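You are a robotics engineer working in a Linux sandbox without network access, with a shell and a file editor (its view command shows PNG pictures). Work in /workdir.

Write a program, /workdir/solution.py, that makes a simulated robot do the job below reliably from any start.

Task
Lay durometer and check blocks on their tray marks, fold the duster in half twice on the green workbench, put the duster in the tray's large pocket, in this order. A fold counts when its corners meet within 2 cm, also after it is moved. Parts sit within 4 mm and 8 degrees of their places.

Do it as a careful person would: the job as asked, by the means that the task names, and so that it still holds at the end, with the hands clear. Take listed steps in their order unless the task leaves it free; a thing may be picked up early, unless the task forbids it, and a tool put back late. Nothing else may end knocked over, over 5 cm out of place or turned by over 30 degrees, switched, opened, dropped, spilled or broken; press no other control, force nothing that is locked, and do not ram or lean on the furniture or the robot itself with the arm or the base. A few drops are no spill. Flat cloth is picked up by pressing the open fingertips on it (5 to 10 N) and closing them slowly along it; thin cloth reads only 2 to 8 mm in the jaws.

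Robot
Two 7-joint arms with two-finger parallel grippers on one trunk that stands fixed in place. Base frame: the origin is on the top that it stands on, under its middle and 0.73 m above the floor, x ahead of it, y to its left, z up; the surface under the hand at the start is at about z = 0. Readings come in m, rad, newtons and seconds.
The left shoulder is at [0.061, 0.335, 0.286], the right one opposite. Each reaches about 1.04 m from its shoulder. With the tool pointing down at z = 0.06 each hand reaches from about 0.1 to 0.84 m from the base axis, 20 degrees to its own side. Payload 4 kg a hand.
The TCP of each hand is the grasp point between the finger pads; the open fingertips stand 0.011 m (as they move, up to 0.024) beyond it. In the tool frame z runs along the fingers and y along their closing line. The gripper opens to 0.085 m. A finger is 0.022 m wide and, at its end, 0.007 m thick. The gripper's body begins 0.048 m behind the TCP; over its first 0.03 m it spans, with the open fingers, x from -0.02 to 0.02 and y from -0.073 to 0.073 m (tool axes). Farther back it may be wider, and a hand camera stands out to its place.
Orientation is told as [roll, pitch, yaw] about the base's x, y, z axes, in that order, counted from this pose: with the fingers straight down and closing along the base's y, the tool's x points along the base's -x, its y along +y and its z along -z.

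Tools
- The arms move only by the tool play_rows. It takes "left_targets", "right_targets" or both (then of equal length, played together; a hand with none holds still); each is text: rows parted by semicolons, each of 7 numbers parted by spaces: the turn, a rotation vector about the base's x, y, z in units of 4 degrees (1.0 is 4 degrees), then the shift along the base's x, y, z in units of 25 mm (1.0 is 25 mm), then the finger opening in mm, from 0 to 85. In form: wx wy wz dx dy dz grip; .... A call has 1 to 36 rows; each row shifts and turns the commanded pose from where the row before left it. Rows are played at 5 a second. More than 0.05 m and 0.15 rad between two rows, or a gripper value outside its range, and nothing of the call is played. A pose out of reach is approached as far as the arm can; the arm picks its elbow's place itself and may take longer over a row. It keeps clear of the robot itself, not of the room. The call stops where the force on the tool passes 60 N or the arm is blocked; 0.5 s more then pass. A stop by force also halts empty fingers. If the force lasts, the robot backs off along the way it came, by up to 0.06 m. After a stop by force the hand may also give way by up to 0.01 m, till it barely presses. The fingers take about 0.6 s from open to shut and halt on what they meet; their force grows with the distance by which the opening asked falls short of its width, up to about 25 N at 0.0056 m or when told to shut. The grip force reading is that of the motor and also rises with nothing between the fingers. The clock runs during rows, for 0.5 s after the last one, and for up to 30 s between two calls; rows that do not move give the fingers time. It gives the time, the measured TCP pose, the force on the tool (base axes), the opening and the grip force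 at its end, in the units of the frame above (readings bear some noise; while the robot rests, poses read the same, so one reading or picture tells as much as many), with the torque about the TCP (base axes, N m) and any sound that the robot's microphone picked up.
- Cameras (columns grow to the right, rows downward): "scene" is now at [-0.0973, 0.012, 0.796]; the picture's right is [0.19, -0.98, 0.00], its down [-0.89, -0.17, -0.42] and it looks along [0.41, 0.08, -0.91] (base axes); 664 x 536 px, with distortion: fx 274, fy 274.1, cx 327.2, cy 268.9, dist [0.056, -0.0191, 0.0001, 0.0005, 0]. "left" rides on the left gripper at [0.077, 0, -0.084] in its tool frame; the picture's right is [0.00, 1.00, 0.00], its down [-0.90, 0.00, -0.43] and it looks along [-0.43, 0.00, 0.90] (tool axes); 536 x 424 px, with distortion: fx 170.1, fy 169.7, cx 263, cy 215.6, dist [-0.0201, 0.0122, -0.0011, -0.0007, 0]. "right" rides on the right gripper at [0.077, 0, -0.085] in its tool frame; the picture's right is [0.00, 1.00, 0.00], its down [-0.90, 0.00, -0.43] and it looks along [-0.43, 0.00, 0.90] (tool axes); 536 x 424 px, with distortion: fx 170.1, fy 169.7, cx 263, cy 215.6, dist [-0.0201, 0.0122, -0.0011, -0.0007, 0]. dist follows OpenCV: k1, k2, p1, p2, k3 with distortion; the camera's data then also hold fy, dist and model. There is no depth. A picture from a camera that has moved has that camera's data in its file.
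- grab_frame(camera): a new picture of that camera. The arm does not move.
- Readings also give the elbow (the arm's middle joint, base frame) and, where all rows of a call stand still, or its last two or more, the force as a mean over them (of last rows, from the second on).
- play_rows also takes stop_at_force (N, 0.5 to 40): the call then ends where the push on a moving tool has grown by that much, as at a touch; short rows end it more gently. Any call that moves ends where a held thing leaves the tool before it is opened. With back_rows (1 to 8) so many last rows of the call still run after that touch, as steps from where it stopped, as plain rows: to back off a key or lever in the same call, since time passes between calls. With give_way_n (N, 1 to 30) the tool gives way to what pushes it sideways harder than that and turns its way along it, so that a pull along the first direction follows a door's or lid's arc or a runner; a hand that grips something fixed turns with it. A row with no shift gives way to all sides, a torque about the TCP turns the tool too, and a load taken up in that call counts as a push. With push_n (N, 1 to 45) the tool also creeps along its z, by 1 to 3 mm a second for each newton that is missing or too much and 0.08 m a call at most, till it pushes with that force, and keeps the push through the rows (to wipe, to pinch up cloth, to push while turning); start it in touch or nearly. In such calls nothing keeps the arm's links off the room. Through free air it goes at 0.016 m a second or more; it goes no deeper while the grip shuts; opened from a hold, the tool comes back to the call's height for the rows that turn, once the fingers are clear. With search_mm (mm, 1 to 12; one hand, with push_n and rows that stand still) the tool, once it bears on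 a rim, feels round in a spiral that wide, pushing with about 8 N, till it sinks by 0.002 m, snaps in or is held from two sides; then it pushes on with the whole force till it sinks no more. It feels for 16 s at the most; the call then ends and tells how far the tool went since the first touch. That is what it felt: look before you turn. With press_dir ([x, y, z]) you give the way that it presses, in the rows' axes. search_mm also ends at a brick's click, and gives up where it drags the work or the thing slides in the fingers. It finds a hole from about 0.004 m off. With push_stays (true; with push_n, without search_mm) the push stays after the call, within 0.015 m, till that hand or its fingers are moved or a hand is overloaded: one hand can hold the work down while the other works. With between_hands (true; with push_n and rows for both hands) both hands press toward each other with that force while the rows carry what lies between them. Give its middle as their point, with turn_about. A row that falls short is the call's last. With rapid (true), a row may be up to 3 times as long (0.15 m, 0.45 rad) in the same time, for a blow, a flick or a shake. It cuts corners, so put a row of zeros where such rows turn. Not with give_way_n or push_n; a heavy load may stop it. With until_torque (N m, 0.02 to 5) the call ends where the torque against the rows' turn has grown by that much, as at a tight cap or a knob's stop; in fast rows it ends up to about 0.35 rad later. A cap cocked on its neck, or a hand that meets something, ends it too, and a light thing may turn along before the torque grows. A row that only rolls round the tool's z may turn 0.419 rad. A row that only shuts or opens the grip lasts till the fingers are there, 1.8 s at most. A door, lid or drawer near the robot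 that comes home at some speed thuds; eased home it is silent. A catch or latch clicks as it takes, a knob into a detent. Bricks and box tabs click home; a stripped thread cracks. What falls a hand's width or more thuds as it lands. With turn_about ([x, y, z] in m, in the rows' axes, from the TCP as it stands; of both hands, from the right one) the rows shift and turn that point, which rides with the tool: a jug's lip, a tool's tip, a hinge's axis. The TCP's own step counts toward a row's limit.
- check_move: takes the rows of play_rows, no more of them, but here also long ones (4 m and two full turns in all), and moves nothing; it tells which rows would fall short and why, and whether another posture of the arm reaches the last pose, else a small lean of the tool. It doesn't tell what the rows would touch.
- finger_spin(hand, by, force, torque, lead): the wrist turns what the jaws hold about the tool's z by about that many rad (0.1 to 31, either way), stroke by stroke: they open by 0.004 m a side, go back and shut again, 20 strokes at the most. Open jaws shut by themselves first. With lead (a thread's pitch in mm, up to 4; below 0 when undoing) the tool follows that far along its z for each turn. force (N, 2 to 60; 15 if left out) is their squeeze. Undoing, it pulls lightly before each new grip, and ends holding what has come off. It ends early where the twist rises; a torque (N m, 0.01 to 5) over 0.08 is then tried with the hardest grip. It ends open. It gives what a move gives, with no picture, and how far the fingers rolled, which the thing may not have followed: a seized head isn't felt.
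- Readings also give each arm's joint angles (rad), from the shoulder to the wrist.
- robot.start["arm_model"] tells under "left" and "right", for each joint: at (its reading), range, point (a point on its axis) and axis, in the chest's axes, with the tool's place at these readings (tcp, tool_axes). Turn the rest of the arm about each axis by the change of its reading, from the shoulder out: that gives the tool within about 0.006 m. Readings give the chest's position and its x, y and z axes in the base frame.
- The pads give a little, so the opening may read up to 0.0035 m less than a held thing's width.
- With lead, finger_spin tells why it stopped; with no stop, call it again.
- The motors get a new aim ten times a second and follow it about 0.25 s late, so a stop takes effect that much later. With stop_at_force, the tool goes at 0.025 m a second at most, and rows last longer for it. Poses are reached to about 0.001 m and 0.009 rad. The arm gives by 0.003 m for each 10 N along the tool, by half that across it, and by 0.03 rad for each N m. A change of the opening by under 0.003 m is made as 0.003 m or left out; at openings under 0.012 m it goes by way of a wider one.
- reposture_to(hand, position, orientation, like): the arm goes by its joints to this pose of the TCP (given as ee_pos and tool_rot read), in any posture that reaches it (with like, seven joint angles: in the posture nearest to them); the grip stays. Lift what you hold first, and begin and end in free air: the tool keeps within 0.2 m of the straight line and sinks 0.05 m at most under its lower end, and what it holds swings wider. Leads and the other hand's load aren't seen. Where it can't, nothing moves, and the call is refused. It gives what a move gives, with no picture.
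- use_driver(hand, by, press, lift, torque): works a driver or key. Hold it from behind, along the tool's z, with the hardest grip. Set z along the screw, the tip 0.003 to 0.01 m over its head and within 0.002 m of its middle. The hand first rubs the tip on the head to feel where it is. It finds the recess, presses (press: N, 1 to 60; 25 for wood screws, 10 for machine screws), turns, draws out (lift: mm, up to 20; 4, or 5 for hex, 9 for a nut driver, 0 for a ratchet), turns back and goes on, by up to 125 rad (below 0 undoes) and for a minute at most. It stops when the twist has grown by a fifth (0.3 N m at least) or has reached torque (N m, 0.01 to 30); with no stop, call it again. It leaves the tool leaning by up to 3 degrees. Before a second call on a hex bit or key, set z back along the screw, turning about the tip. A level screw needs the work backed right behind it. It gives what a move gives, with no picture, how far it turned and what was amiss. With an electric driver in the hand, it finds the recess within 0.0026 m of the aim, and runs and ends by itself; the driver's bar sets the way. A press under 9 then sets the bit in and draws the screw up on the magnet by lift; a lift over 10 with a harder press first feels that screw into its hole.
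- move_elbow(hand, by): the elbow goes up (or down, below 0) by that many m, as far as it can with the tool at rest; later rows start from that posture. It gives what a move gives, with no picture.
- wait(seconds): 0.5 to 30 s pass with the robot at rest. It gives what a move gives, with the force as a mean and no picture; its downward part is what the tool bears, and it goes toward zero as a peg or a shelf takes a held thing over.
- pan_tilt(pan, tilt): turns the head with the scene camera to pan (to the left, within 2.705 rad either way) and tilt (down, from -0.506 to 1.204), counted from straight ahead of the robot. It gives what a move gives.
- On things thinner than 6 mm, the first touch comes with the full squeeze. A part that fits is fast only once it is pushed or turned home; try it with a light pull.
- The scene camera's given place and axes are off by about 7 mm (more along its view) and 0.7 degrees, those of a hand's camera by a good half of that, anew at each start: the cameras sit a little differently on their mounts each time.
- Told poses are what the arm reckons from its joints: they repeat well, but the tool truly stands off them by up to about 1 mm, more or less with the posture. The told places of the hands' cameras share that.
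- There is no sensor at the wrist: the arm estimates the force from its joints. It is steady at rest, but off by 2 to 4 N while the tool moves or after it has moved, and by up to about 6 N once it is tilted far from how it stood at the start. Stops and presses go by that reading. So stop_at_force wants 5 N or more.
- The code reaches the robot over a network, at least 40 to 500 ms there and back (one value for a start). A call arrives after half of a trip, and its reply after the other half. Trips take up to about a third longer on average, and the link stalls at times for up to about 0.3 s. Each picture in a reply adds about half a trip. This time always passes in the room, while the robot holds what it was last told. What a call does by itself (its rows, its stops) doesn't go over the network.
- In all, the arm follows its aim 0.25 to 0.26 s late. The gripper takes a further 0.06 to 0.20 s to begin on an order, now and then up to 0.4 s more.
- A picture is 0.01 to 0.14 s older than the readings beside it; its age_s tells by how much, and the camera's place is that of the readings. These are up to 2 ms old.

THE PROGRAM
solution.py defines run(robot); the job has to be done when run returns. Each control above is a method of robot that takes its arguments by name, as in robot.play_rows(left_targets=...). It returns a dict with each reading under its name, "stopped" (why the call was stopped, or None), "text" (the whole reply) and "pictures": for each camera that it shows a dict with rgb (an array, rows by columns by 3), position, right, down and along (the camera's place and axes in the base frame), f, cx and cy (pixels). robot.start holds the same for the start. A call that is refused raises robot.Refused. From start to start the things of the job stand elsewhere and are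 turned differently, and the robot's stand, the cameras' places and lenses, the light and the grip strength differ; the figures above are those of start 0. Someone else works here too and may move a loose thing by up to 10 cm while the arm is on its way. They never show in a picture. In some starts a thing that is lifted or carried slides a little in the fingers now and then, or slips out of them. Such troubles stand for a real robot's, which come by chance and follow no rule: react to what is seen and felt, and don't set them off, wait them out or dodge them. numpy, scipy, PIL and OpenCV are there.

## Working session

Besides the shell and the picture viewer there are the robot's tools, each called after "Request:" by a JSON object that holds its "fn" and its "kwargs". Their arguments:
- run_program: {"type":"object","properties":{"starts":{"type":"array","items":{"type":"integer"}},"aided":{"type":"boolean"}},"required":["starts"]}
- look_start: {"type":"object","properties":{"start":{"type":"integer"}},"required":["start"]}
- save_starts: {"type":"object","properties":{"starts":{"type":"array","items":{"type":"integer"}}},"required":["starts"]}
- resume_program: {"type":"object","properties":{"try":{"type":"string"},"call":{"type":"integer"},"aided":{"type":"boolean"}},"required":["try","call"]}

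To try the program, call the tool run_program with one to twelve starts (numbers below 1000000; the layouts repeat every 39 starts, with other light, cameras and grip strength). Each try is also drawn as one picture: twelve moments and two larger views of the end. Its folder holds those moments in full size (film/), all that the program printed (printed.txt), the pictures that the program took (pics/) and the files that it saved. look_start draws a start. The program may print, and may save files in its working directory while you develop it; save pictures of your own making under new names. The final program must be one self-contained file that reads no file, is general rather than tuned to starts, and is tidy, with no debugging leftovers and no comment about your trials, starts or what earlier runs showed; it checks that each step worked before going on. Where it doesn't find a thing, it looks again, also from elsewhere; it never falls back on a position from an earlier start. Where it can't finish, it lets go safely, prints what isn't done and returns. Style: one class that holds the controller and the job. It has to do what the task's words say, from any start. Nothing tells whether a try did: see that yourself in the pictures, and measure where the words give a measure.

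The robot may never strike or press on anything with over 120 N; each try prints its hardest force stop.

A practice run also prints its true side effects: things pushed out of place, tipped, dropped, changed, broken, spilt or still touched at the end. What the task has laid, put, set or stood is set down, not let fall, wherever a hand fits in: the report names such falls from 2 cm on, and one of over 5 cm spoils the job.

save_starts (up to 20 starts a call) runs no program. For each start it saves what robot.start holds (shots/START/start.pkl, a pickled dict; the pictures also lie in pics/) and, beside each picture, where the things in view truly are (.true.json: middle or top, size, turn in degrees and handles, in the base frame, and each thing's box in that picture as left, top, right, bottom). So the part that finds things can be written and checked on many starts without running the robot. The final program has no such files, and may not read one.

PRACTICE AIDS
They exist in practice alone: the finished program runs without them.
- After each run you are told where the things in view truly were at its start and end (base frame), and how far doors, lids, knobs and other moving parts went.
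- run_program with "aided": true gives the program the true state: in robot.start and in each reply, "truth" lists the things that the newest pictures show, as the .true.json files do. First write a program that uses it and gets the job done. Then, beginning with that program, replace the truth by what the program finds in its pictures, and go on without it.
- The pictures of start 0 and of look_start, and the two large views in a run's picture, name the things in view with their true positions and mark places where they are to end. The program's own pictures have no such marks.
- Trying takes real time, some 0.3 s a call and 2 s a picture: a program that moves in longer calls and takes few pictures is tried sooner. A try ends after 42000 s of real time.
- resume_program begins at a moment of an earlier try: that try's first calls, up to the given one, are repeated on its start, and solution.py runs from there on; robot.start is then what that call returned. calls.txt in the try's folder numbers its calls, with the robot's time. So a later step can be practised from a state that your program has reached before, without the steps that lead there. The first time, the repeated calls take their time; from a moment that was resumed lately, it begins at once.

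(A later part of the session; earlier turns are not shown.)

```bash
cd /workdir; wc -l src/*.py; cat src/a_head.py src/c_motion.py
```

```text
  300 src/a_head.py
  160 src/c_motion.py
  291 src/d_vision.py
  311 src/e_parts.py
  183 src/f_cloth.py
  144 src/g_unfold.py
    6 src/h_clamp.py
   96 src/h_fold.py
   33 src/i_job.py
 1524 total
import math
from collections import namedtuple

import cv2
import numpy as np
from scipy.optimize import least_squares
from scipy.spatial.transform import Rotation

PI = math.pi
HANDS = ("left", "right")
DOWN = np.diag([-1.0, 1.0, -1.0])
UP = np.array([0.0, 0.0, 1.0])
LEVEL = np.zeros(2)

# The robot
SHOULDER = {"left": np.array([0.061, 0.335, 0.286]), "right": np.array([0.061, -0.335, 0.286])}
POSTS = np.array([[0.0, 0.0], [0.061, 0.335], [0.061, -0.335]])
UPPER_ARM, FOREARM, TOOL = 0.421, 0.314, 0.31
FINGERTIP = np.array([0.011, 0.007])
CAMERA_OFFSET = 0.077
CRUISE, CARRY, STEEPEST = 0.11, 0.042, 0.87
PARKING = {"left": np.array([0.42, 0.44, 0.22]), "right": np.array([0.33, -0.60, 0.22])}

# The parts. Their own x runs along the label or from the dial to the foot; the jaws close across it.
# A block that has tumbled falls onto its next face once it is tipped by a certain angle.
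Shape = namedtuple("Shape", "length width height grip_along grip_height radius tipping")
BLOCK = Shape(0.030, 0.030, 0.020, 0.0, 0.0095, 0.022, 0.0)
ON_SIDE, UPSIDE_DOWN = BLOCK._replace(length=0.020, height=0.030, tipping=0.87), BLOCK._replace(tipping=1.25)
SHAPES = {"durometer": Shape(0.103, 0.026, 0.024, 0.011, 0.004, 0.057, 0.0), "yellow": BLOCK, "red": BLOCK, "blue": BLOCK}
BLOCKS = ("yellow", "red", "blue")
DIAL_RADIUS, DIAL_OFFSET = 0.023, 0.0265

# The tray. Its x runs along the row of marks and its y from the marks to the pocket.
TRAY_HALF = np.array([0.125, 0.155])
POCKET_FLOOR, RECESS_FLOOR, FOAM, RIM = 0.008, 0.011, 0.017, 0.03
MARKS = {"durometer": (-0.055, -0.107), "yellow": (0.020, -0.107), "red": (0.0585, -0.107), "blue": (0.097, -0.107)}
POCKET, POCKET_HALF = np.array([0.0, 0.043]), np.array([0.117, 0.104])

# The duster. It is held by a pleat, which the jaws gather from an opening (mm): NIP at a corner, TOP for the upper
# of two layers and PLEAT along a fold. Fingers that wipe it stand AJAR, since shut ones would catch it.
SIDE = 0.33
AJAR, TOP, NIP, PLEAT = 16.0, 40.0, 52.0, 59.0
OVERHANG, BITE, SPLAY = 0.03, 0.02, 0.26
SENSE = {"left": 1, "right": -1}

# Ranges of hue, saturation and value in pictures balanced so that the bench has BENCH_RGB.
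BENCH_RGB = np.array([0.53, 0.59, 0.43])
COLOURS = {
    "green": ((62, 115), (0.13, 0.50), (0.20, 2.0)),
    "orange": ((17, 37), (0.62, 1.0), (0.12, 2.0)),
    "yellow": ((40, 60), (0.55, 1.0), (0.22, 2.0)),
    "red": ((-15, 18), (0.50, 1.0), (0.12, 2.0)),
    "blue": ((190, 240), (0.25, 1.0), (0.10, 2.0)),
    "teal": ((124, 190), (0.15, 1.0), (0.10, 0.6)),
    "white": ((-60, 300), (0.0, 0.33), (0.55, 2.0)),
    "dark": ((-60, 300), (0.0, 1.0), (0.0, 0.40)),
}

View = namedtuple("View", "rgb place axes lens")
Plan = namedtuple("Plan", "grid rgb hsv seen step")
Place = namedtuple("Place", "point angle base shape", defaults=[None])
Grasp = namedtuple("Grasp", "hand yaw pitch width final")
Hold = namedtuple("Hold", "hand name shape width pitch offset turn")
Corner = namedtuple("Corner", "tip inward angle blunt")
Pinch = namedtuple("Pinch", "anchor outward yaw opening")
Sheet = namedtuple("Sheet", "edge middle half angle corners")


def wrap(angle, period=2 * PI):
    return (angle + period / 2) % period - period / 2


def unit(vector):
    vector = np.asarray(vector, float)
    return vector / max(np.linalg.norm(vector), 1e-9)


def distance(a, b):
    return np.linalg.norm(np.asarray(a)[..., :2] - np.asarray(b)[..., :2], axis=-1)


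def heading(vector):
    return math.atan2(vector[1], vector[0])


def towards(angle):
    return np.array([math.cos(angle), math.sin(angle)])


def normal(vector):
    return np.array([-vector[1], vector[0]])


def frame(angle):
    """Rows: the two level axes of something that is turned by this angle."""
    return np.array([towards(angle), normal(towards(angle))])


def at(point, z):
    return np.array([point[0], point[1], z])


def outside(points, corners):
    """About how far the points lie outside the convex hull of the corners; below 0 inside."""
    corners = np.asarray(corners)
    hull = corners[cv2.convexHull(corners.astype(np.float32), returnPoints=False)[:, 0]]
    sides = np.roll(hull, -1, axis=0) - hull
    normals = np.stack([sides[:, 1], -sides[:, 0]], 1) / np.maximum(np.linalg.norm(sides, axis=1), 1e-9)[:, None]
    return (np.asarray(points)[..., :2] @ normals.T - (hull * normals).sum(1)).max(-1)


def rectangle(centre, half, angle):
    return centre + (np.array([[1, 1], [-1, 1], [-1, -1], [1, -1]]) * half) @ frame(angle)


def tip_depth(opening):
    """How far the fingertips stand beyond the TCP at this opening (mm)."""
    return 0.024 - 0.013 * (opening / 85.0) ** 2.3


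def attitude(yaw, tilt):
    """Tool axes for a turn about the vertical followed by a lean (a level rotation vector)."""
    return (Rotation.from_rotvec([tilt[0], tilt[1], 0]) * Rotation.from_rotvec([0, 0, yaw])).as_matrix() @ DOWN


def way(position=None, yaw=None, grip=None, tilt=None):
    """A waypoint. What is left out stays as it is; the lean is then the least that reaches."""
    return position, yaw, grip, tilt


def project(view, points):
    """The pixels at which points of the base frame appear."""
    local = (points - view.place) @ view.axes.T
    depth = np.maximum(local[..., 2], 1e-3)
    x, y = np.clip(local[..., 0] / depth, -2.5, 2.5), np.clip(local[..., 1] / depth, -2.5, 2.5)
    fx, fy, cx, cy, k1, k2, p1, p2, k3 = view.lens
    r2 = x * x + y * y
    radial = 1 + r2 * (k1 + r2 * (k2 + r2 * k3))
    pixels = np.stack([fx * (x * radial + 2 * p1 * x * y + p2 * (r2 + 2 * x * x)) + cx,
                       fy * (y * radial + 2 * p2 * x * y + p1 * (r2 + 2 * y * y)) + cy], -1)
    return np.where((r2 < 3.6)[..., None], pixels, -1.0)


def along_ray(view, points, z_from, z_to):
    """Where the lines of sight through points at one height pass another height."""
    return view.place[:2] + (points - view.place[:2]) * (view.place[2] - z_to) / (view.place[2] - z_from)


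def plan_view(view, centre, half, z, step):
    """The picture redrawn as a map of the level plane at height z."""
    half = np.broadcast_to(half, 2)
    xs, ys = (centre[k] + np.arange(-half[k], half[k], step) for k in (0, 1))
    grid = np.stack(np.meshgrid(xs, ys, indexing="ij"), -1)
    pixels = project(view, np.dstack([grid, np.full(grid.shape[:2], z)])).astype(np.float32)
    rgb = cv2.remap(view.rgb, pixels, None, cv2.INTER_LINEAR)
    hsv = cv2.cvtColor(rgb, cv2.COLOR_RGB2HSV)
    hsv[..., 0] = (hsv[..., 0] + 60) % 360 - 60
    seen = ((pixels > 1) & (pixels < np.array(view.rgb.shape[1::-1]) - 2)).all(-1)
    return Plan(grid, rgb, hsv, seen, step)


def coloured(plan, *colours):
    mask = np.zeros_like(plan.seen)
    for colour in colours:
        low, high = np.array(COLOURS[colour]).T
        mask |= ((plan.hsv >= low) & (plan.hsv <= high)).all(-1)
    return mask & plan.seen


def grown(plan, mask, by):
    """The mask widened by a length, or narrowed if that is below 0."""
    size = 2 * max(1, round(abs(by) / plan.step)) + 1
    kernel = cv2.getStructuringElement(cv2.MORPH_ELLIPSE, (size, size))
    return (cv2.dilate if by > 0 else cv2.erode)(mask.astype(np.uint8), kernel) > 0


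def opened(plan, mask, by):
    return grown(plan, grown(plan, mask, -by), by)


def closed(plan, mask, by):
    return grown(plan, grown(plan, mask, by), -by)


def patches(plan, mask, least, most=np.inf):
    """The connected patches of a mask whose area lies between the limits, holes filled, largest first."""
    contours = cv2.findContours(mask.astype(np.uint8), cv2.RETR_EXTERNAL, cv2.CHAIN_APPROX_NONE)[0]
    areas = [(cv2.contourArea(contour) + len(contour) / 2) * plan.step ** 2 for contour in contours]
    return [cv2.drawContours(np.zeros(mask.shape, np.uint8), contours, int(k), 1, -1) > 0
            for k in np.argsort(areas)[::-1] if least <= areas[k] <= most]


def contour(plan, patch):
    """The points along the patch's edge, in order."""
    longest = max(cv2.findContours(patch.astype(np.uint8), cv2.RETR_EXTERNAL, cv2.CHAIN_APPROX_NONE)[0], key=len)
    return plan.grid[longest[:, 0, 1], longest[:, 0, 0]]


def rim(plan, patch):
    return patch & ~grown(plan, patch, -plan.step)


def share_around(plan, patch, mask, near=0.003, far=0.010):
    """Which share of the patch's surroundings the mask covers."""
    return mask[grown(plan, patch, far) & ~grown(plan, patch, near)].mean()


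def main_axis(points, weights=None):
    return np.linalg.eigh(np.cov(points.T, aweights=weights))[1][:, 1]


def share(edge):
    """Which share of the spread duster's area an outline encloses."""
    return cv2.contourArea(edge.astype(np.float32)) / SIDE ** 2


def sheet_of(edge):
    """The rectangle that fits an outline best. Its corners run from far left by near left to far right."""
    middle, sides, degrees = cv2.minAreaRect(edge.astype(np.float32))
    quarters = round(degrees / 90)
    fit = least_squares(lambda x: outside(edge, rectangle(x[:2], x[2:4], x[4])),
                        [*middle, *np.roll(sides, quarters) / 2, math.radians(degrees - 90 * quarters)],
                        x_scale=[1, 1, 1, 1, 6], loss="cauchy", f_scale=0.002).x
    return framed(edge, fit[:2], fit[2:4], fit[4])


def framed(edge, middle, half, angle):
    return Sheet(edge, middle, half, angle, [Corner(tip, towards(angle + (2 * k - 3) * PI / 4), PI / 2, distance(edge, tip).min())
                                             for k, tip in enumerate(rectangle(middle, half, angle))])


def full_size(sheet):
    """The square that a nearly spread duster should fill, going by the better of its far corners."""
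    k, half = 0 if sheet.corners[0].blunt < sheet.corners[3].blunt else 3, np.maximum(sheet.half, SIDE / 2 - 0.004)
    return framed(sheet.edge, sheet.corners[k].tip - rectangle(LEVEL, half, sheet.angle)[k], half, sheet.angle)


def corner_of(edge, guess, inward, reach=0.06):
    """The corner of an outline near the guess, with the angle of its flanks and how far the tip falls short of their crossing."""
    near = np.flatnonzero(distance(edge, guess) < reach)
    if len(near) == 0:
        return None
    for _ in range(3):
        index = near[(edge[near] @ inward).argmin()]
        flanks = []
        for sense in (1, -1):
            run = np.roll(edge, -index, axis=0)[::sense]
            lengths = np.maximum.accumulate(distance(run, edge[index]))
            flank = run[(lengths > 0.022) & (lengths < 0.075)]
            if len(flank) < 5:
                return None
            axis = main_axis(flank)
            flanks.append((flank.mean(0), axis * np.sign(axis @ (flank.mean(0) - edge[index]))))
        (first, along_first), (second, along_second) = flanks
        inward = unit(along_first + along_second)
    tip = edge[near[edge[near] @ inward < edge[index] @ inward + 0.002]].mean(0)
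    tip += inward * ((edge[index] - tip) @ inward)
    crossing = first + along_first * np.linalg.lstsq(np.array([along_first, -along_second]).T, second - first, rcond=None)[0][0]
    return Corner(tip, inward, math.acos(np.clip(along_first @ along_second, -1, 1)), distance(tip, crossing))


def sharp_corners(edge):
    """The square and pointed corners of an outline."""
    polygon = cv2.approxPolyDP(edge.astype(np.float32), 0.006, True)[:, 0]
    corners = []
    for before, point, after in zip(np.roll(polygon, 1, axis=0), polygon, np.roll(polygon, -1, axis=0)):
        inward = unit(unit(before - point) + unit(after - point))
        corner = corner_of(edge, point, inward, 0.02) if inward @ (edge.mean(0) - point) > 0 else None
        if corner and is_sharp(corner, 2.0) and all(distance(corner.tip, other.tip) > 0.03 for other in corners):
            corners.append(corner)
    return corners


def is_sharp(corner, slack=1.0):
    return abs(corner.angle - PI / 2) < 0.2 * slack and corner.blunt < 0.007 * slack


def straight_sides(edge):
    """Pairs of corners with a straight edge between them, of which one is pointed, and that edge's length."""
    steps, sides = np.arange(0.01, SIDE, 0.01), []
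    for corner in sharp_corners(edge):
        for sense in (1, -1):
            flank = towards(heading(corner.inward) + sense * corner.angle / 2)
            for reach in (0.14, 0.22):
                flank = unit(edge[distance(edge, corner.tip + reach * flank).argmin()] - corner.tip)
            gaps = distance((corner.tip + steps[:, None] * flank)[:, None], edge).min(1)
            length = steps[np.argmax(np.append(gaps[:-1] > 0.012, True))]
            inward, end = towards(heading(flank) - sense * 3 * PI / 4), corner.tip + SIDE * flank
            tip = edge[distance(edge, end).argmin()]
            sides.append((corner, Corner(tip, inward, PI / 2, distance(tip, end)), length))
    return sides


class Setback(Exception):
    """A step did not work out as it should."""


TROUBLES = (Setback, ValueError, IndexError, cv2.error)


class Job:
    def __init__(self, robot):
        self.robot = robot
        self.state = dict(robot.start)
        self.grip = {hand: min(85.0, 1000 * robot.start[hand + "_width"]) for hand in HANDS}
        self.aim = {}
        self.mounts = {camera: np.zeros(6) for camera in robot.start["pictures"]}
        self.gains = {camera: self.balance(camera, picture) for camera, picture in robot.start["pictures"].items()}
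        self.calibrated = set()
        self.bench = self.far_edge = self.tray = self.heap = self.sight = self.hold = None
        self.places, self.finger_side = {}, {}

    # ------------------------------------------------------------------ arms

    def position(self, hand):
        return np.array(self.state[hand + "_ee_pos"])

    def width(self, hand):
        return self.state[hand + "_width"]

    def azimuth(self, hand, point):
        return heading(np.asarray(point)[:2] - SHOULDER[hand][:2])

    def radius(self, hand, point):
        return distance(point, SHOULDER[hand])

    def pose(self, hand):
        """Position, yaw and lean. The yaw is unwrapped so that it follows the last joint."""
        turn = Rotation.from_euler("xyz", self.state[hand + "_tool_rot"]).as_matrix()
        tilt = unit(np.cross(UP, turn[:, 2])) * math.acos(min(1.0, turn[2, 2]))
        yaw = heading((Rotation.from_rotvec(-tilt).as_matrix() @ turn)[:, 0])
        position = self.position(hand)
        azimuth = self.azimuth(hand, position)
        forearm = heading(position + TOOL * turn[:, 2] - self.state[hand + "_elbow"])
        roll = self.state[hand + "_joint angles"][6]
        guess = PI + azimuth + wrap(forearm - azimuth) + (-roll if hand == "left" else roll)
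        guess = self.aim[hand][3] if hand in self.aim and turn[2, 2] < 0.9 else guess
        return np.array([*position, guess + wrap(yaw - guess), tilt[0], tilt[1]])

    def easy_yaw(self, hand, point):
        """The yaw at which the last joint is in the middle of its range."""
        return self.azimuth(hand, point) + PI + (-0.35 if hand == "left" else 0.35)

    def yaw_for(self, hand, point, yaw, period=PI):
        """Of the equivalent yaws, one well within the wrist's range and near the present one."""
        easy, now = self.easy_yaw(hand, point), self.pose(hand)[3]
        choices = [yaw + k * period for k in range(-8, 9)]
        return min(choices, key=lambda y: abs(y - now) + 20 * max(0.0, abs(y - easy) - 2.15))

    def strain(self, hand, position, tilt):
        """How far the wrist is outside the range that the arm reaches with ease, 0 inside."""
        along = attitude(0.0, tilt)[:, 2]
        wrist = np.asarray(position) - TOOL * along - SHOULDER[hand]
        level, span = math.hypot(wrist[0], wrist[1]), np.linalg.norm(wrist)
        bend = (span ** 2 + FOREARM ** 2 - UPPER_ARM ** 2) / (2 * span * FOREARM)
        slope = math.atan2(wrist[2], level) - math.acos(np.clip(bend, -1, 1))
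        forearm = at(unit(wrist[:2]) * math.cos(slope), math.sin(slope))
        kink = math.acos(np.clip(forearm @ along, -1, 1))
        return max(0.0, 0.262 - span, span - 0.70, 0.2 * (kink - 1.85))

    def lean(self, hand, position, axis=None):
        """The least lean about the given level axis (else away from the shoulder) that reaches."""
        if axis is None:
            axis = -normal(towards(self.azimuth(hand, position)))
        tilts = [sign * angle * axis for angle in np.arange(0, 1.0, 0.02) for sign in (1, -1)]
        strains = []
        for tilt in tilts:
            strains.append(self.strain(hand, position[:3], tilt))
            if strains[-1] == 0:
                break
        return tilts[int(np.argmin(strains))]

    def move(self, paths, step=0.045, turn=0.135, hold=0, pressing=False, **options):
        """Takes the hands through their waypoints together. True if they came to the last ones.

        A hand that presses on something lags its aim, so its rows count from that aim.
        """
        paths = {hand: path if isinstance(path, list) else [path] for hand, path in paths.items()}
        aim = {hand: self.aim[hand] if pressing else self.pose(hand) for hand in paths}
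        rows = {hand: [] for hand in paths}
        for k in range(max(len(path) for path in paths.values())):
            goals, count = {}, 1
            for hand, path in paths.items():
                goal = aim[hand].copy()
                if k < len(path):
                    position, yaw, grip, tilt = path[k]
                    goal[:3] = goal[:3] if position is None else position
                    goal[3] = goal[3] if yaw is None else yaw
                    if tilt is not None or position is not None:
                        goal[4:] = self.lean(hand, goal) if tilt is None else tilt
                    self.grip[hand] = self.grip[hand] if grip is None else grip
                goals[hand], change = goal, goal - aim[hand]
                length = step[k] if isinstance(step, list) else step
                count = max(count, math.ceil(np.linalg.norm(change[:3]) / length),
                            math.ceil(np.linalg.norm(change[3:]) / turn))
            for hand, goal in goals.items():
                poses = np.linspace(aim[hand], goal, count + 1)
                for a, b in zip(poses, poses[1:]):
                    spin = Rotation.from_matrix(attitude(b[3], b[4:]) @ attitude(a[3], a[4:]).T).as_rotvec()
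                    rows[hand].append([*np.degrees(spin) / 4, *(b[:3] - a[:3]) / 0.025, self.grip[hand]])
                aim[hand] = goal
        for hand in rows:
            rows[hand] += [[0] * 6 + [self.grip[hand]]] * hold
        self.aim.update(aim)
        return self.play(rows, **options) and all(self.arrived(hand) for hand in paths)

    def play(self, rows, **options):
        for first in range(0, len(next(iter(rows.values()))), 36):
            targets = {hand + "_targets": ";".join(" ".join("%.4f" % v for v in row) for row in part[first:first + 36])
                       for hand, part in rows.items()}
            self.state.update(self.robot.play_rows(**targets, **options))
            if self.state["stopped"]:
                return False
        return True

    def arrived(self, hand):
        miss = self.pose(hand) - self.aim[hand]
        return np.linalg.norm(miss[:3]) < 0.008 and np.abs(miss[3:]).max() < 0.06

    def line(self, hand, start, goal, yaw_from, yaw_to):
        """Positions and yaws along a straight line, on which the last joint turns evenly."""
        points = np.linspace(start, goal, math.ceil(distance(start, goal) / 0.09) + 2)[:, :3]
        twists = np.linspace(yaw_from - self.easy_yaw(hand, start), yaw_to - self.easy_yaw(hand, goal), len(points))
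        return [(point, self.easy_yaw(hand, point) + twist) for point, twist in zip(points, twists)][1:]

    def travel(self, goals):
        """Takes empty hands to their waypoints, above everything that lies on the bench."""
        paths = {}
        for hand, (position, yaw, grip, tilt) in goals.items():
            now = self.pose(hand)
            floor = CRUISE if distance(now, position) > 0.12 else min(CRUISE, position[2])
            start, end = at(now, max(now[2], floor)), at(position, max(position[2], floor))
            stations = self.line(hand, start, end, now[3], now[3] if yaw is None else yaw)[:-1]
            paths[hand] = [way(start, tilt=now[4:])] * int(start[2] > now[2] + 0.035)
            paths[hand] += [way(point, turn, grip) for point, turn in stations] + [way(position, yaw, grip, tilt)]
        arrived = not paths or self.move(paths, step=0.049, turn=0.145, hold=1)
        for hand in paths:
            if self.position(hand)[2] > 0.2:
                self.raise_elbow(hand)
        return arrived

    def raise_elbow(self, hand):
        """Restores the usual posture, elbow above the line to the hand, if the arm has drifted from it."""
        joints, position = self.state[hand + "_joint angles"], self.position(hand)
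        if joints[1] < -0.2 or abs(joints[2]) > 1.1:
            azimuth = self.azimuth(hand, position)
            roll = (self.pose(hand)[3] - PI - azimuth) * (-1 if hand == "left" else 1)
            try:
                self.state.update(self.robot.reposture_to(hand=hand, position=position.tolist(), orientation=self.state[hand + "_tool_rot"],
                                                          like=[-azimuth, 0.4, 0.0, joints[3], 0.0, 1.0, roll]))
            except self.robot.Refused as refusal:
                print("the %s arm keeps its posture: %s" % (hand, refusal))

    def twist(self, hand):
        return self.pose(hand)[3] - self.easy_yaw(hand, self.position(hand))

    def parking(self, *hands):
        """Waypoints out of the way, for those of the hands that are not there yet."""
        return {hand: way(PARKING[hand], self.easy_yaw(hand, PARKING[hand]) + np.clip(self.twist(hand), -1.5, 1.5))
                for hand in hands if np.linalg.norm(self.position(hand) - PARKING[hand]) > 0.02}
```

```bash
cd /workdir; cat src/h_clamp.py; cat dev/k1.py; cat dev/ck.py; cat dev/mk2.sh; cat dev/mk.sh
```

```text
    def sideways(self, hand, tip, slant, opening=0.0, roll=0.0):
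        """The waypoint of a hand that points in from its own side, with the lower fingertip at this place."""
        tilt, yaw = -slant * normal(towards(-SENSE[hand] * (PI / 2 + SPLAY))), PI - SENSE[hand] * (SPLAY + roll)
        axes = attitude(yaw, tilt)
        return way(tip + axes[:, 1] * SENSE[hand] * opening / 2000 - axes[:, 2] * tip_depth(opening), yaw, opening, tilt)
def dry(j):
    j.survey(); T = truth(j, 'green workbench')[0]; e = T['top'][0] + 0.34; log('edge', j.far_edge, e, 'work', j.workplace())
    for y, span in ((j.workplace(), 0.29), (j.workplace() - 0.06, 0.29), (j.workplace() + 0.03, 0.125)):
        def S(x, z, slant, w=0, roll=0, out=0): return {h: j.sideways(h, np.array([e + x, y + SENSE[h] * (span / 2 + out), z]), slant, w, roll) for h in HANDS}
        j.travel({h: j.viewpoint(h, np.array([e + 0.02, y + SENSE[h] * max(span / 2 + 0.02, 0.12)]), 0.1, PI - SENSE[h] * PI / 2) for h in HANDS})
        log('look', hands(j), joints(j))
        for tag, st in (('pre', S(0.03, 0.04, 1.05, 70, 0, 0.05)), ('low', S(0.02, -0.035, 1.05, 70, 0, 0.035)), ('in', S(0.016, -0.035, 1.05, 70)), ('shut', S(0.016, 0.004, 1.05)),
                        ('up', S(0.03, 0.2, 1.05, 0, 1.0)), ('top', S(0.05, 0.355, 1.05, 0, 1.2)), ('down', S(0.05, 0.25, 1.05, 0, 1.2)), ('in1', S(-0.07, 0.175, 1.05, 0, 1.3)), ('in2', S(-0.23, 0.15, 1.05, 0, 1.4)),
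                        ('back', S(-0.1, 0.08, 0.9, 0, 0.4)), ('land', S(-0.03, 0.008, 0.8)), ('open', S(-0.03, 0.008, 0.8, 16)), ('out', S(-0.03, 0.03, 0.8, 16, 0, 0.04))):
            t = j.state['t']; ok = j.move(st); log(tag, ok, '%.1f' % (j.state['t'] - t), hands(j), joints(j))
            if tag in ('in', 'back', 'land') and span < 0.2: j.look('scene'); j.look('left')
def run(robot): guarded(Job(Counted(robot, 0)), dry)

# ---- checkpoints
class Counted:
    def __init__(s, robot, n): s._r, s.n, s.last, s.start, s.Refused = robot, n, n, robot.start, robot.Refused
    def __getattr__(s, name):
        f = getattr(s._r, name)
        def g(**k):
            s.n += 1
            if name == 'play_rows': s.last = s.n
            return f(**k)
        return g
def checkpoint(j, name, **extra):
    d = {k: getattr(j, k) for k in ('bench', 'far_edge', 'mounts', 'gains', 'calibrated', 'grip', 'aim', 'heap')}
    d.update(tray=tuple(j.tray), call=j.robot.last, extra=extra, n=_N[0])
    with np.printoptions(precision=8, threshold=10000): open('ck_%s.txt' % name, 'w').write(repr(d))
    log('CHECKPOINT', name, 'call', j.robot.last, 'wall %.0f' % (time.time() - _T0))
def restored(robot, text):
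    d = eval(text, dict(array=np.array, np=np, float32=np.float32)); j = Job.__new__(Job)
    j.__dict__.update(d); j.tray = Place(*d['tray']); j.robot = Counted(robot, d['call']); j.state = dict(robot.start); j.hold = j.sight = None; j.places = {}; _N[0] = d['n']
    return j
def clear_parts(j):
    T = [t for t in j.robot.start.get('truth', []) if t['name'] in ('check block', 'dial durometer')]
    T = list({tuple(np.round(t['centre'][:2], 2)): t for t in T}.values())
    T = [t for t in T if t['centre'][1] > j.workplace() - 0.40]
    j.travel(j.parking('left'))
    for k, t in enumerate(T):
        name = 'durometer' if t['name'][0] == 'd' else 'red'; p = np.array(t['centre'][:2]); a = math.radians(t['yaw'])
        yaw = j.yaw_for('right', p, a, PI if name == 'durometer' else PI / 2)
        tilt = j.lean('right', at(p, 0.03)); axes = attitude(yaw, tilt)
        g = at(p, 0.008) - axes[:, 2] * 0.02
        j.travel({'right': way(g + 0.07 * UP, yaw, 60, tilt)})
        j.move({'right': [way(g, tilt=tilt), way(grip=0), way(), way()]})
        out = np.array([0.16 + 0.07 * k, min(j.workplace() - 0.52, -0.62)])
        j.move({'right': [way(g + 0.06 * UP, tilt=tilt), way(at(out, 0.06), j.easy_yaw('right', out) + j.twist('right')), way(at(out, 0.035)), way(grip=60), way(), way(at(out, .11))]}, step=0.049)
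def key(j): return int(abs(j.robot.start['left_ee_pos'][0]) * 1e4 + abs(j.robot.start['right_ee_pos'][1]) * 1e4)
def joints(j): return ' '.join('%s%s' % (h[0], np.round(j.state[h + '_joint angles'], 2).tolist()) for h in HANDS)
MOUNTS = {6221: {'left': [-0.0021, 0.0028, 0.0048, 0.0019, 0.0025, 0.0017], 'right': [0.0015, -0.0025, 0.0029, -0.0019, -0.002, -0.0008]}, 7113: {'left': [0.0023, -0.0021, 0.0041, 0.0051, 0.0018, -0.0022], 'right': [0.0003, 0.0012, -0.0035, -0.0014, -0.0069, 0.0031]}, 6975: {'left': [-0.0056, 0.005, 0.0049, 0.007, -0.0032, 0.0061], 'right': [0.0035, -0.0009, -0.0006, -0.0003, -0.0031, 0.0044]}, 8983: {'left': [-0.0003, 0.0002, -0.0035, 0.0022, -0.006, 0.0058], 'right': [0.0032, 0.0001, -0.0026, 0.0018, -0.0034, 0.0013]}, 7383: {'left': [0.0, 0.0022, 0.0034, 0.0032, -0.0026, -0.0006], 'right': [0.0006, 0.0018, -0.0013, -0.0005, 0.0008, 0.0006]}, 5458: {'left': [0.0015, 0.0035, -0.0023, -0.0037, 0.0045, -0.0017], 'right': [0.0001, 0.0007, -0.0033, 0.0011, -0.0015, 0.0008]}, 8931: {'left': [-0.0002, 0.0008, 0.0008, -0.0065, 0.001, -0.0007], 'right': [0.0015, 0.0006, 0.0022, 0.0023, -0.0077, 0.0057]}, 9849: {'left': [0.0023, -0.0046, 0.0018, -0.0114, -0.0007, 0.0005], 'right': [0.0011, 0.0007, -0.0042, -0.0006, -0.0016, -0.0]}, 10459: {'left': [-0.0033, -0.0016, 0.0027, 0.0015, 0.0033, 0.0038]}, 7514: {'left': [-0.0014, 0.0022, -0.0046, 0.001, -0.0004, 0.0016], 'right': [0.0007, 0.0001, 0.0075, 0.0007, 0.0042, -0.0008]}, 10234: {'left': [0.0001, -0.0025, -0.006, -0.0064, -0.0056, 0.0064], 'right': [0.0007, 0.0, 0.0012, 0.0022, -0.0005, 0.0018]}, 7441: {'left': [-0.0023, 0.0007, 0.0092, 0.0036, 0.0039, 0.0003], 'right': [-0.0011, 0.002, 0.0037, 0.0036, 0.0007, 0.0013]}}
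#!/bin/bash
# mk2.sh exp "extra line" [RUN_start/ck_name]
cd /workdir; (cat src/[a-y]_*.py dev/hooks.py dev/trace.py dev/ck.py dev/$1.py; echo "$2"; [ -n "$3" ] && (echo "CK = '''"; cat runs/$3.txt; echo "'''.strip()")) > solution.py; python3 -m py_compile solution.py; rm -rf __pycache__
[ -n "$3" ] && grep -o "'call': [0-9]*" runs/$3.txt; true
#!/bin/bash
# mk.sh exp "extra line"
cd /workdir; (cat src/[a-y]_*.py dev/hooks.py dev/trace.py dev/$1.py; echo "$2") > solution.py; python3 -m py_compile solution.py; rm -rf __pycache__
```

```bash
cd /workdir; cat src/d_vision.py
```

```text
    # --------------------------------------------------------------- cameras

    def view(self, camera, picture, gain=1.0):
        """A picture with its camera's pose, corrected by what is known of the mount."""
        axes = Rotation.from_matrix([picture["right"], picture["down"], picture["along"]])
        mount = self.mounts[camera]
        lens = [picture["f"], picture.get("fy", picture["f"]), picture["cx"], picture["cy"], *picture.get("dist", [0] * 5)]
        return View((picture["rgb"] * (gain / 255)).astype(np.float32), picture["position"] + axes.inv().apply(mount[:3]),
                    (Rotation.from_rotvec(mount[3:]) * axes).as_matrix(), lens)

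    def look(self, camera):
        return self.view(camera, self.robot.grab_frame(camera=camera)["pictures"][camera], self.gains[camera])

    def balance(self, camera, picture):
        """The gains that give the bench its standard colour in this camera."""
        plan = plan_view(self.view(camera, picture), (0.3, 0.0), (0.2, 0.4), 0.0, 0.005)
        red, green, blue = np.moveaxis(plan.rgb, -1, 0)
        return BENCH_RGB / np.median(plan.rgb[(green > 0.93 * red) & (green > 1.12 * blue) & (green > 0.2)], axis=0)

    def viewpoint(self, hand, point, z, yaw=None, ahead=CAMERA_OFFSET):
        """A waypoint at height z from which the point lies so far beside the tool's axis, on the camera's side."""
        now, axis, options = self.pose(hand)[3], -normal(towards(self.azimuth(hand, point))), []
        for turn in self.easy_yaw(hand, point) + np.linspace(-2.2, 2.2, 15) if yaw is None else [yaw]:
            for lean in sorted(np.arange(-0.7, 0.71, 0.1), key=abs):
                axes = attitude(turn, lean * axis)
                beside = at(point, 0.0) - ahead * axes[:, 0]
                position = beside + axes[:, 2] * (z - beside[2]) / axes[2, 2]
                strain = self.strain(hand, position, lean * axis)
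                options.append((100 * strain + abs(lean) + 0.1 * abs(turn - now), way(position, turn, None, lean * axis)))
                if strain == 0:
                    break
        return min(options, key=lambda option: option[0])[1]

    def look_at(self, hand, point, z, yaw=None, ahead=CAMERA_OFFSET):
        """Takes a picture of the point with one hand, while the other makes room."""
        other = HANDS[hand == "left"]
        self.travel({hand: self.viewpoint(hand, point, z, yaw, ahead), **self.parking(other)})
        return self.look(hand)

    def calibrate(self, hand, point, z):
        """Finds how the hand's camera sits on its mount, from labels at height z seen from several sides."""
        easy, sightings = self.easy_yaw(hand, point), []
        stations = [(-1.9, 0.02, 0.10), (-0.9, 0.11, 0.08), (0.0, 0.02, 0.14), (0.9, 0.077, 0.08), (1.9, 0.05, 0.10)]
        for turn, ahead, height in stations[::1 if self.pose(hand)[3] < easy else -1]:
            view = self.look_at(hand, point, height, easy + turn, ahead)
            for colour in BLOCKS:
                label = self.label(view, colour, point, z, 0.055)
                if label is not None:
                    sightings.append((colour, view, view.axes @ (at(label, z) - view.place)))

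        def misses(mount):
            hits = {}
            for colour, view, ray in sightings:
                place = view.place + view.axes.T @ mount[:3]
                ray = view.axes.T @ Rotation.from_rotvec(mount[3:]).inv().apply(ray)
                hits.setdefault(colour, []).append(place[:2] + ray[:2] * (z - place[2]) / ray[2])
            return np.concatenate([(hit - np.mean(hit, axis=0)).ravel() for hit in hits.values()])

        if len(sightings) >= 4:
            doubt = np.array([0.003] * 3 + [0.005] * 3)
            fit = least_squares(lambda x: np.append(misses(x * doubt) / 0.0003, x), np.zeros(6), loss="soft_l1", f_scale=2)
            if np.median(np.abs(misses(fit.x * doubt))) < 0.0005:
                self.mounts[hand] += fit.x * doubt
                self.calibrated.add(hand)

    # ------------------------------------------------ finding parts and marks

    def spots(self, view, colour, near, z, reach):
        """The patches of a colour about a block's size, nearest first: each one's map, its outline and the ink of its lettering."""
        plan = plan_view(view, near, reach + 0.03, z, 0.001)
        found = patches(plan, closed(plan, opened(plan, coloured(plan, colour), 0.001), 0.005), 0.0003, 0.003)
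        for patch in sorted(found, key=lambda patch: distance(plan.grid[patch].mean(0), near)):
            middle = plan.grid[patch].mean(0)
            fine = plan_view(view, middle, 0.04, z, 0.0004)
            body = coloured(fine, colour) & (outside(fine.grid, plan.grid[patch]) < 0.003)
            body = opened(fine, body, 0.0005)
            if distance(middle, near) > reach or body.sum() < 1000:
                continue
            depth = -outside(fine.grid, fine.grid[rim(fine, body)])
            ground = np.median(fine.rgb[body], axis=0)
            pale = fine.rgb[..., ground.argmin()] / (fine.rgb[..., ground.argmax()] + 0.03)
            pale = (pale - np.median(pale[body])) * (depth > 0.0015)
            peak = np.percentile(pale[depth > 0.0015], 96)
            ink = np.clip(pale - 0.5 * peak, 0, peak / 2) if peak > 0.18 else None
            yield fine, fine.grid[rim(fine, depth > 0) & grown(fine, body, 0.001)], ink

    def lettered(self, view, colour, near, z, reach):
        return next((spot for spot in self.spots(view, colour, near, z, reach) if spot[2] is not None), None)

    def lettering(self, plan, ink):
        """The middle of a line of lettering and the line's direction."""
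        points, weights = plan.grid[ink > 0], ink[ink > 0]
        inside = np.ones(len(points), bool)
        for _ in range(3):
            middle, axis = np.average(points[inside], axis=0, weights=weights[inside]), main_axis(points[inside], weights[inside])
            inside = (np.abs((points - middle) @ frame(heading(axis)).T) < (0.016, 0.007)).all(1)
        return middle, heading(axis)

    def label(self, view, colour, near, z, reach):
        found = self.lettered(view, colour, near, z, reach)
        return self.lettering(found[0], found[2])[0] if found else None

    def fit_box(self, view, edge, z, guess):
        """The place of a box whose outline, mapped at height z, matches this one best, and by how much it misses."""
        def misses(x):
            corners = rectangle(x[:2], np.array(guess.shape[:2]) / 2, x[2])
            corners = [along_ray(view, corners, guess.base + height, z) for height in (0.0, guess.shape.height)]
            return np.append(outside(edge, np.vstack(corners)) - x[3], 3 * x[3])

        fit = least_squares(misses, [*guess.point, guess.angle, 0.0], x_scale=[1, 1, 50, 1], loss="cauchy", f_scale=0.0004)
        return guess._replace(point=fit.x[:2], angle=fit.x[2]), np.median(np.abs(fit.fun)), abs(fit.x[3])

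    def square(self, view, colour, near, base, shape, reach):
        """The place of a check block or of its mark, from its outline and lettering."""
        top = base + shape.height
        found = self.lettered(view, colour, near, top, reach)
        if found is None:
            return None
        plan, edge, ink = found
        guess = Place(*self.lettering(plan, ink), base, shape)
        (point, angle, _, _), miss, _ = self.fit_box(view, edge, top, guess)
        if miss > 0.001 or distance(point, guess.point) > 0.005:
            return None
        # In a label such as "40 A" the space lies just past the middle.
        along, across = np.moveaxis((plan.grid - point) @ frame(angle).T, -1, 0)
        before, after = (ink[(np.abs(along - place) < 0.0015) & (np.abs(across) < 0.007)].sum() for place in (-0.0023, 0.0023))
        return Place(point, angle if before > after else wrap(angle + PI), base, shape)

    def tumbled(self, view, colour, near, reach):
        """The place of a block that shows no lettering on top. Its angle is the one next to that of the place nearby."""
        z = near.base + BLOCK.height
        for _, edge, _ in self.spots(view, colour, near.point, z, reach):
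            fits = [self.fit_box(view, edge, z, Place(edge.mean(0), angle, near.base, shape))
                    for shape, count in ((ON_SIDE, 4), (UPSIDE_DOWN, 2)) for angle in np.arange(count) * PI / 4]
            place, miss, excess = min(fits, key=lambda fit: fit[1] + fit[2] / 4)
            if miss < 0.001 and excess < 0.0025:
                return place._replace(angle=near.angle + wrap(place.angle - near.angle, PI if place.shape is ON_SIDE else PI / 2))
        return None

    def disc(self, view, centre, z):
        """The middle of a pale disc of the dial's size about here, if there is one."""
        spokes = np.array([towards(angle) for angle in np.linspace(0, 2 * PI, 90, endpoint=False)])
        radii = DIAL_RADIUS + np.arange(-0.003, 0.003, 0.0001)
        for _ in range(2):
            points = centre + spokes[:, None] * radii[:, None]
            pixels = project(view, np.dstack([points, np.full(points.shape[:2], z)])).astype(np.float32)
            pale = cv2.remap(view.rgb, pixels, None, cv2.INTER_CUBIC).min(-1)
            edge = points[np.arange(len(spokes)), 5 + (pale[:, :-10] - pale[:, 10:]).argmax(1)]
            fit = least_squares(lambda x: distance(edge, x) - x[2], [*centre, DIAL_RADIUS], loss="cauchy", f_scale=0.0002)
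            centre = fit.x[:2]
        return centre if np.mean(np.abs(fit.fun) < 0.0005) > 0.55 else None

    def durometer(self, view, near, base, reach):
        """The durometer's place, from its dial and its neck."""
        top = base + SHAPES["durometer"].height
        plan = plan_view(view, near, reach + 0.08, top, 0.001)
        radii = np.hypot(*np.mgrid[-28:29, -28:29]) * plan.step
        face, ring = (radii < DIAL_RADIUS - 0.001) * 1.0, (np.abs(radii - DIAL_RADIUS - 0.003) < 0.002) * 1.0
        dial_like = cv2.filter2D(plan.rgb.min(-1), -1, face / face.sum() - ring / ring.sum())
        dial_like[distance(plan.grid, near) > reach + DIAL_OFFSET] = 0
        for _ in range(6):
            guess = plan.grid.reshape(-1, 2)[dial_like.argmax()]
            dial = self.disc(view, guess, top)
            axis = None if dial is None else self.neck(view, dial, base)
            if axis is not None:
                return Place(dial + DIAL_OFFSET * axis, heading(axis), base, SHAPES["durometer"])
            dial_like[distance(plan.grid, guess) < 0.015] = 0
        return None

    def neck(self, view, dial, base):
        """The direction in which a teal neck leaves the dial. Its side shows too, so it is mapped at half its height."""
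        plan = plan_view(view, dial, 0.07, base + 0.013, 0.001)
        ring = (np.abs(distance(plan.grid, dial) - 0.048) < 0.016) & plan.seen
        red, green, blue = plan.rgb[ring].T
        teal = np.clip((2 * green + blue - 3 * red) / (green + 0.1), -0.2, 0.4) - 0.4 * coloured(plan, "blue")[ring]
        axes, contrasts = np.array([towards(angle) for angle in np.arange(0, 2 * PI, 0.04)]), []
        for axis in axes:
            along, across = ((plan.grid[ring] - dial) @ np.array([axis, normal(axis)]).T).T
            bands = [teal[(np.abs(along - 0.046) < 0.011) & (np.abs(across - place) < half)]
                     for place, half in ((0.0, 0.013), (-0.021, 0.005), (0.021, 0.005))]
            means = [band.sum() / max(len(band), 1) for band in bands]
            contrasts.append(means[0] - max(means[1:]) if means[0] > 0.03 else 0.0)
        best = np.argmax(contrasts)
        weights = np.clip(np.array(contrasts) - 0.6 * contrasts[best], 0, None) * (axes @ axes[best] > 0.9)
        return unit(weights @ axes) if contrasts[best] > 0.07 else None

    def keyhole(self, view, near, reach):
        """The place of the durometer's mark, from the disc and neck of its pale outline."""
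        plan = plan_view(view, near, reach + 0.06, RECESS_FLOOR, 0.0007)
        for patch in patches(plan, coloured(plan, "white"), 0.0018, 0.004):
            depth = cv2.distanceTransform(patch.astype(np.uint8), cv2.DIST_L2, 5) * plan.step
            if abs(depth.max() - DIAL_RADIUS) > 0.003 or share_around(plan, patch, coloured(plan, "dark")) < 0.6:
                continue
            disc = self.disc(view, plan.grid.reshape(-1, 2)[depth.argmax()], RECESS_FLOOR)
            neck = [] if disc is None else plan.grid[patch & (np.abs(distance(plan.grid, disc) - 0.036) < 0.008)]
            if len(neck) > 300:
                axis = unit(neck.mean(0) - disc)
                return Place(disc + DIAL_OFFSET * axis, heading(axis), RECESS_FLOOR)
        return None

    def part(self, view, name, near, reach=0.12):
        if name == "durometer":
            return self.durometer(view, near.point, near.base, reach)
        upright = self.square(view, name, near.point, near.base, BLOCK, reach)
        reach = distance(upright.point, near.point) - 0.02 if upright else reach
        return reach > 0 and self.tumbled(view, name, near, reach) or upright

    def mark(self, view, name, near, reach=0.12):
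        if name == "durometer":
            return self.keyhole(view, near, reach)
        return self.square(view, name, near, RECESS_FLOOR, BLOCK._replace(height=0.0), reach)

    # ------------------------------------------------------------- overview

    def overview(self, view, z=0.01):
        return plan_view(view, (0.3, 0.0), (0.5, 0.85), z, 0.003)

    def bench_top(self, plan):
        red, green, blue = np.moveaxis(cv2.blur(plan.rgb, (3, 3)), -1, 0)
        return grown(plan, (green - red > 0.036) & (green - blue > 0.1) & (green > 0.42), -0.009)

    def find_bench(self, view):
        plan = self.overview(view, 0.0)
        points = plan.grid[np.any(patches(plan, self.bench_top(plan), 0.015), axis=0)]
        self.bench = rectangle((points.min(0) + points.max(0)) / 2, np.ptp(points, axis=0) / 2 + 0.012, 0.0)

    def find_far_edge(self, views):
        """How far ahead the bench ends, which the hands' cameras see better than the head's."""
        ends = []
        for view in views:
            plan = plan_view(view, (self.bench[:, 0].max(), self.bench[:, 1].mean()), (0.1, 0.45), 0.0, 0.003)
            for patch in patches(plan, self.bench_top(plan), 0.002):
                ends += list(np.where(patch, plan.grid[..., 0], 0).max(0)[patch.any(0)])
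        self.far_edge = np.median(ends) if ends else self.bench[:, 0].max() - 0.02

    def find_heap(self, view):
        """The outline of the duster, wherever it lies on the bench outside the tray."""
        plan = self.overview(view)
        cloth = coloured(plan, "orange") & (outside(plan.grid, self.bench) < 0.02)
        if self.tray:
            cloth &= outside(plan.grid, self.tray_outline()) > 0.015
        found = patches(plan, opened(plan, cloth, 0.003), 0.005)
        if found:
            self.heap = cv2.convexHull(plan.grid[found[0]].astype(np.float32))[:, 0].astype(float)
        return bool(found)

    def find_tray(self, view):
        """Finds the tray by its three coloured marks, which lie in a row on the dark foam."""
        plan = self.overview(view, RECESS_FLOOR)
        on_bench = outside(plan.grid, self.bench) < 0.02
        spots = [[plan.grid[patch].mean(0) for patch in patches(plan, coloured(plan, colour) & on_bench, 0.00008, 0.002)]
                 for colour in BLOCKS]
        span = distance(MARKS["yellow"], MARKS["blue"])
        rows = [(abs(distance(first, last) - span) + distance((first + last) / 2, middle), middle, last - first)
                for first in spots[0] for middle in spots[1] for last in spots[2]]
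        if not rows or min(row[0] for row in rows) > 0.016:
            return False
        _, middle, axis = min(rows, key=lambda row: row[0])
        self.note_mark("red", Place(middle, heading(axis), RECESS_FLOOR))
        return True

    def note_mark(self, name, mark):
        self.tray = Place(mark.point - MARKS[name] @ frame(mark.angle), mark.angle, 0.0)

    def in_tray(self, point):
        return self.tray.point + point @ frame(self.tray.angle)

    def tray_outline(self):
        return rectangle(self.tray.point, TRAY_HALF, self.tray.angle)

    def pocket_outline(self):
        return rectangle(self.in_tray(POCKET), POCKET_HALF, self.tray.angle)

    def support(self, point):
        """The height of what lies under a point: the bench, the pocket's floor or the foam with its recesses."""
        if outside(point, self.tray_outline()) > 0:
            return 0.0
        return POCKET_FLOOR if outside(point, self.pocket_outline()) < 0 else FOAM

    def candidates(self, view, name):
        """Where the part may lie, the likeliest place first."""
        plan = self.overview(view)
        mask = coloured(plan, name) if name in BLOCKS else coloured(plan, "teal") & ~grown(plan, coloured(plan, "blue"), 0.009)
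        mask &= outside(plan.grid, self.bench) < 0.01
        green, found = coloured(plan, "green"), []
        for patch in patches(plan, mask, 0.0001, 0.004):
            point, area = plan.grid[patch].mean(0), patch.sum() * plan.step ** 2
            if distance(point, self.in_tray(MARKS[name])) > 0.025:
                found.append((min(area / 0.0007, 1.0) * (0.15 + share_around(plan, patch, green, 0.006, 0.015)), point))
        return [point for score, point in sorted(found, key=lambda entry: -entry[0]) if score > 0.08]
```

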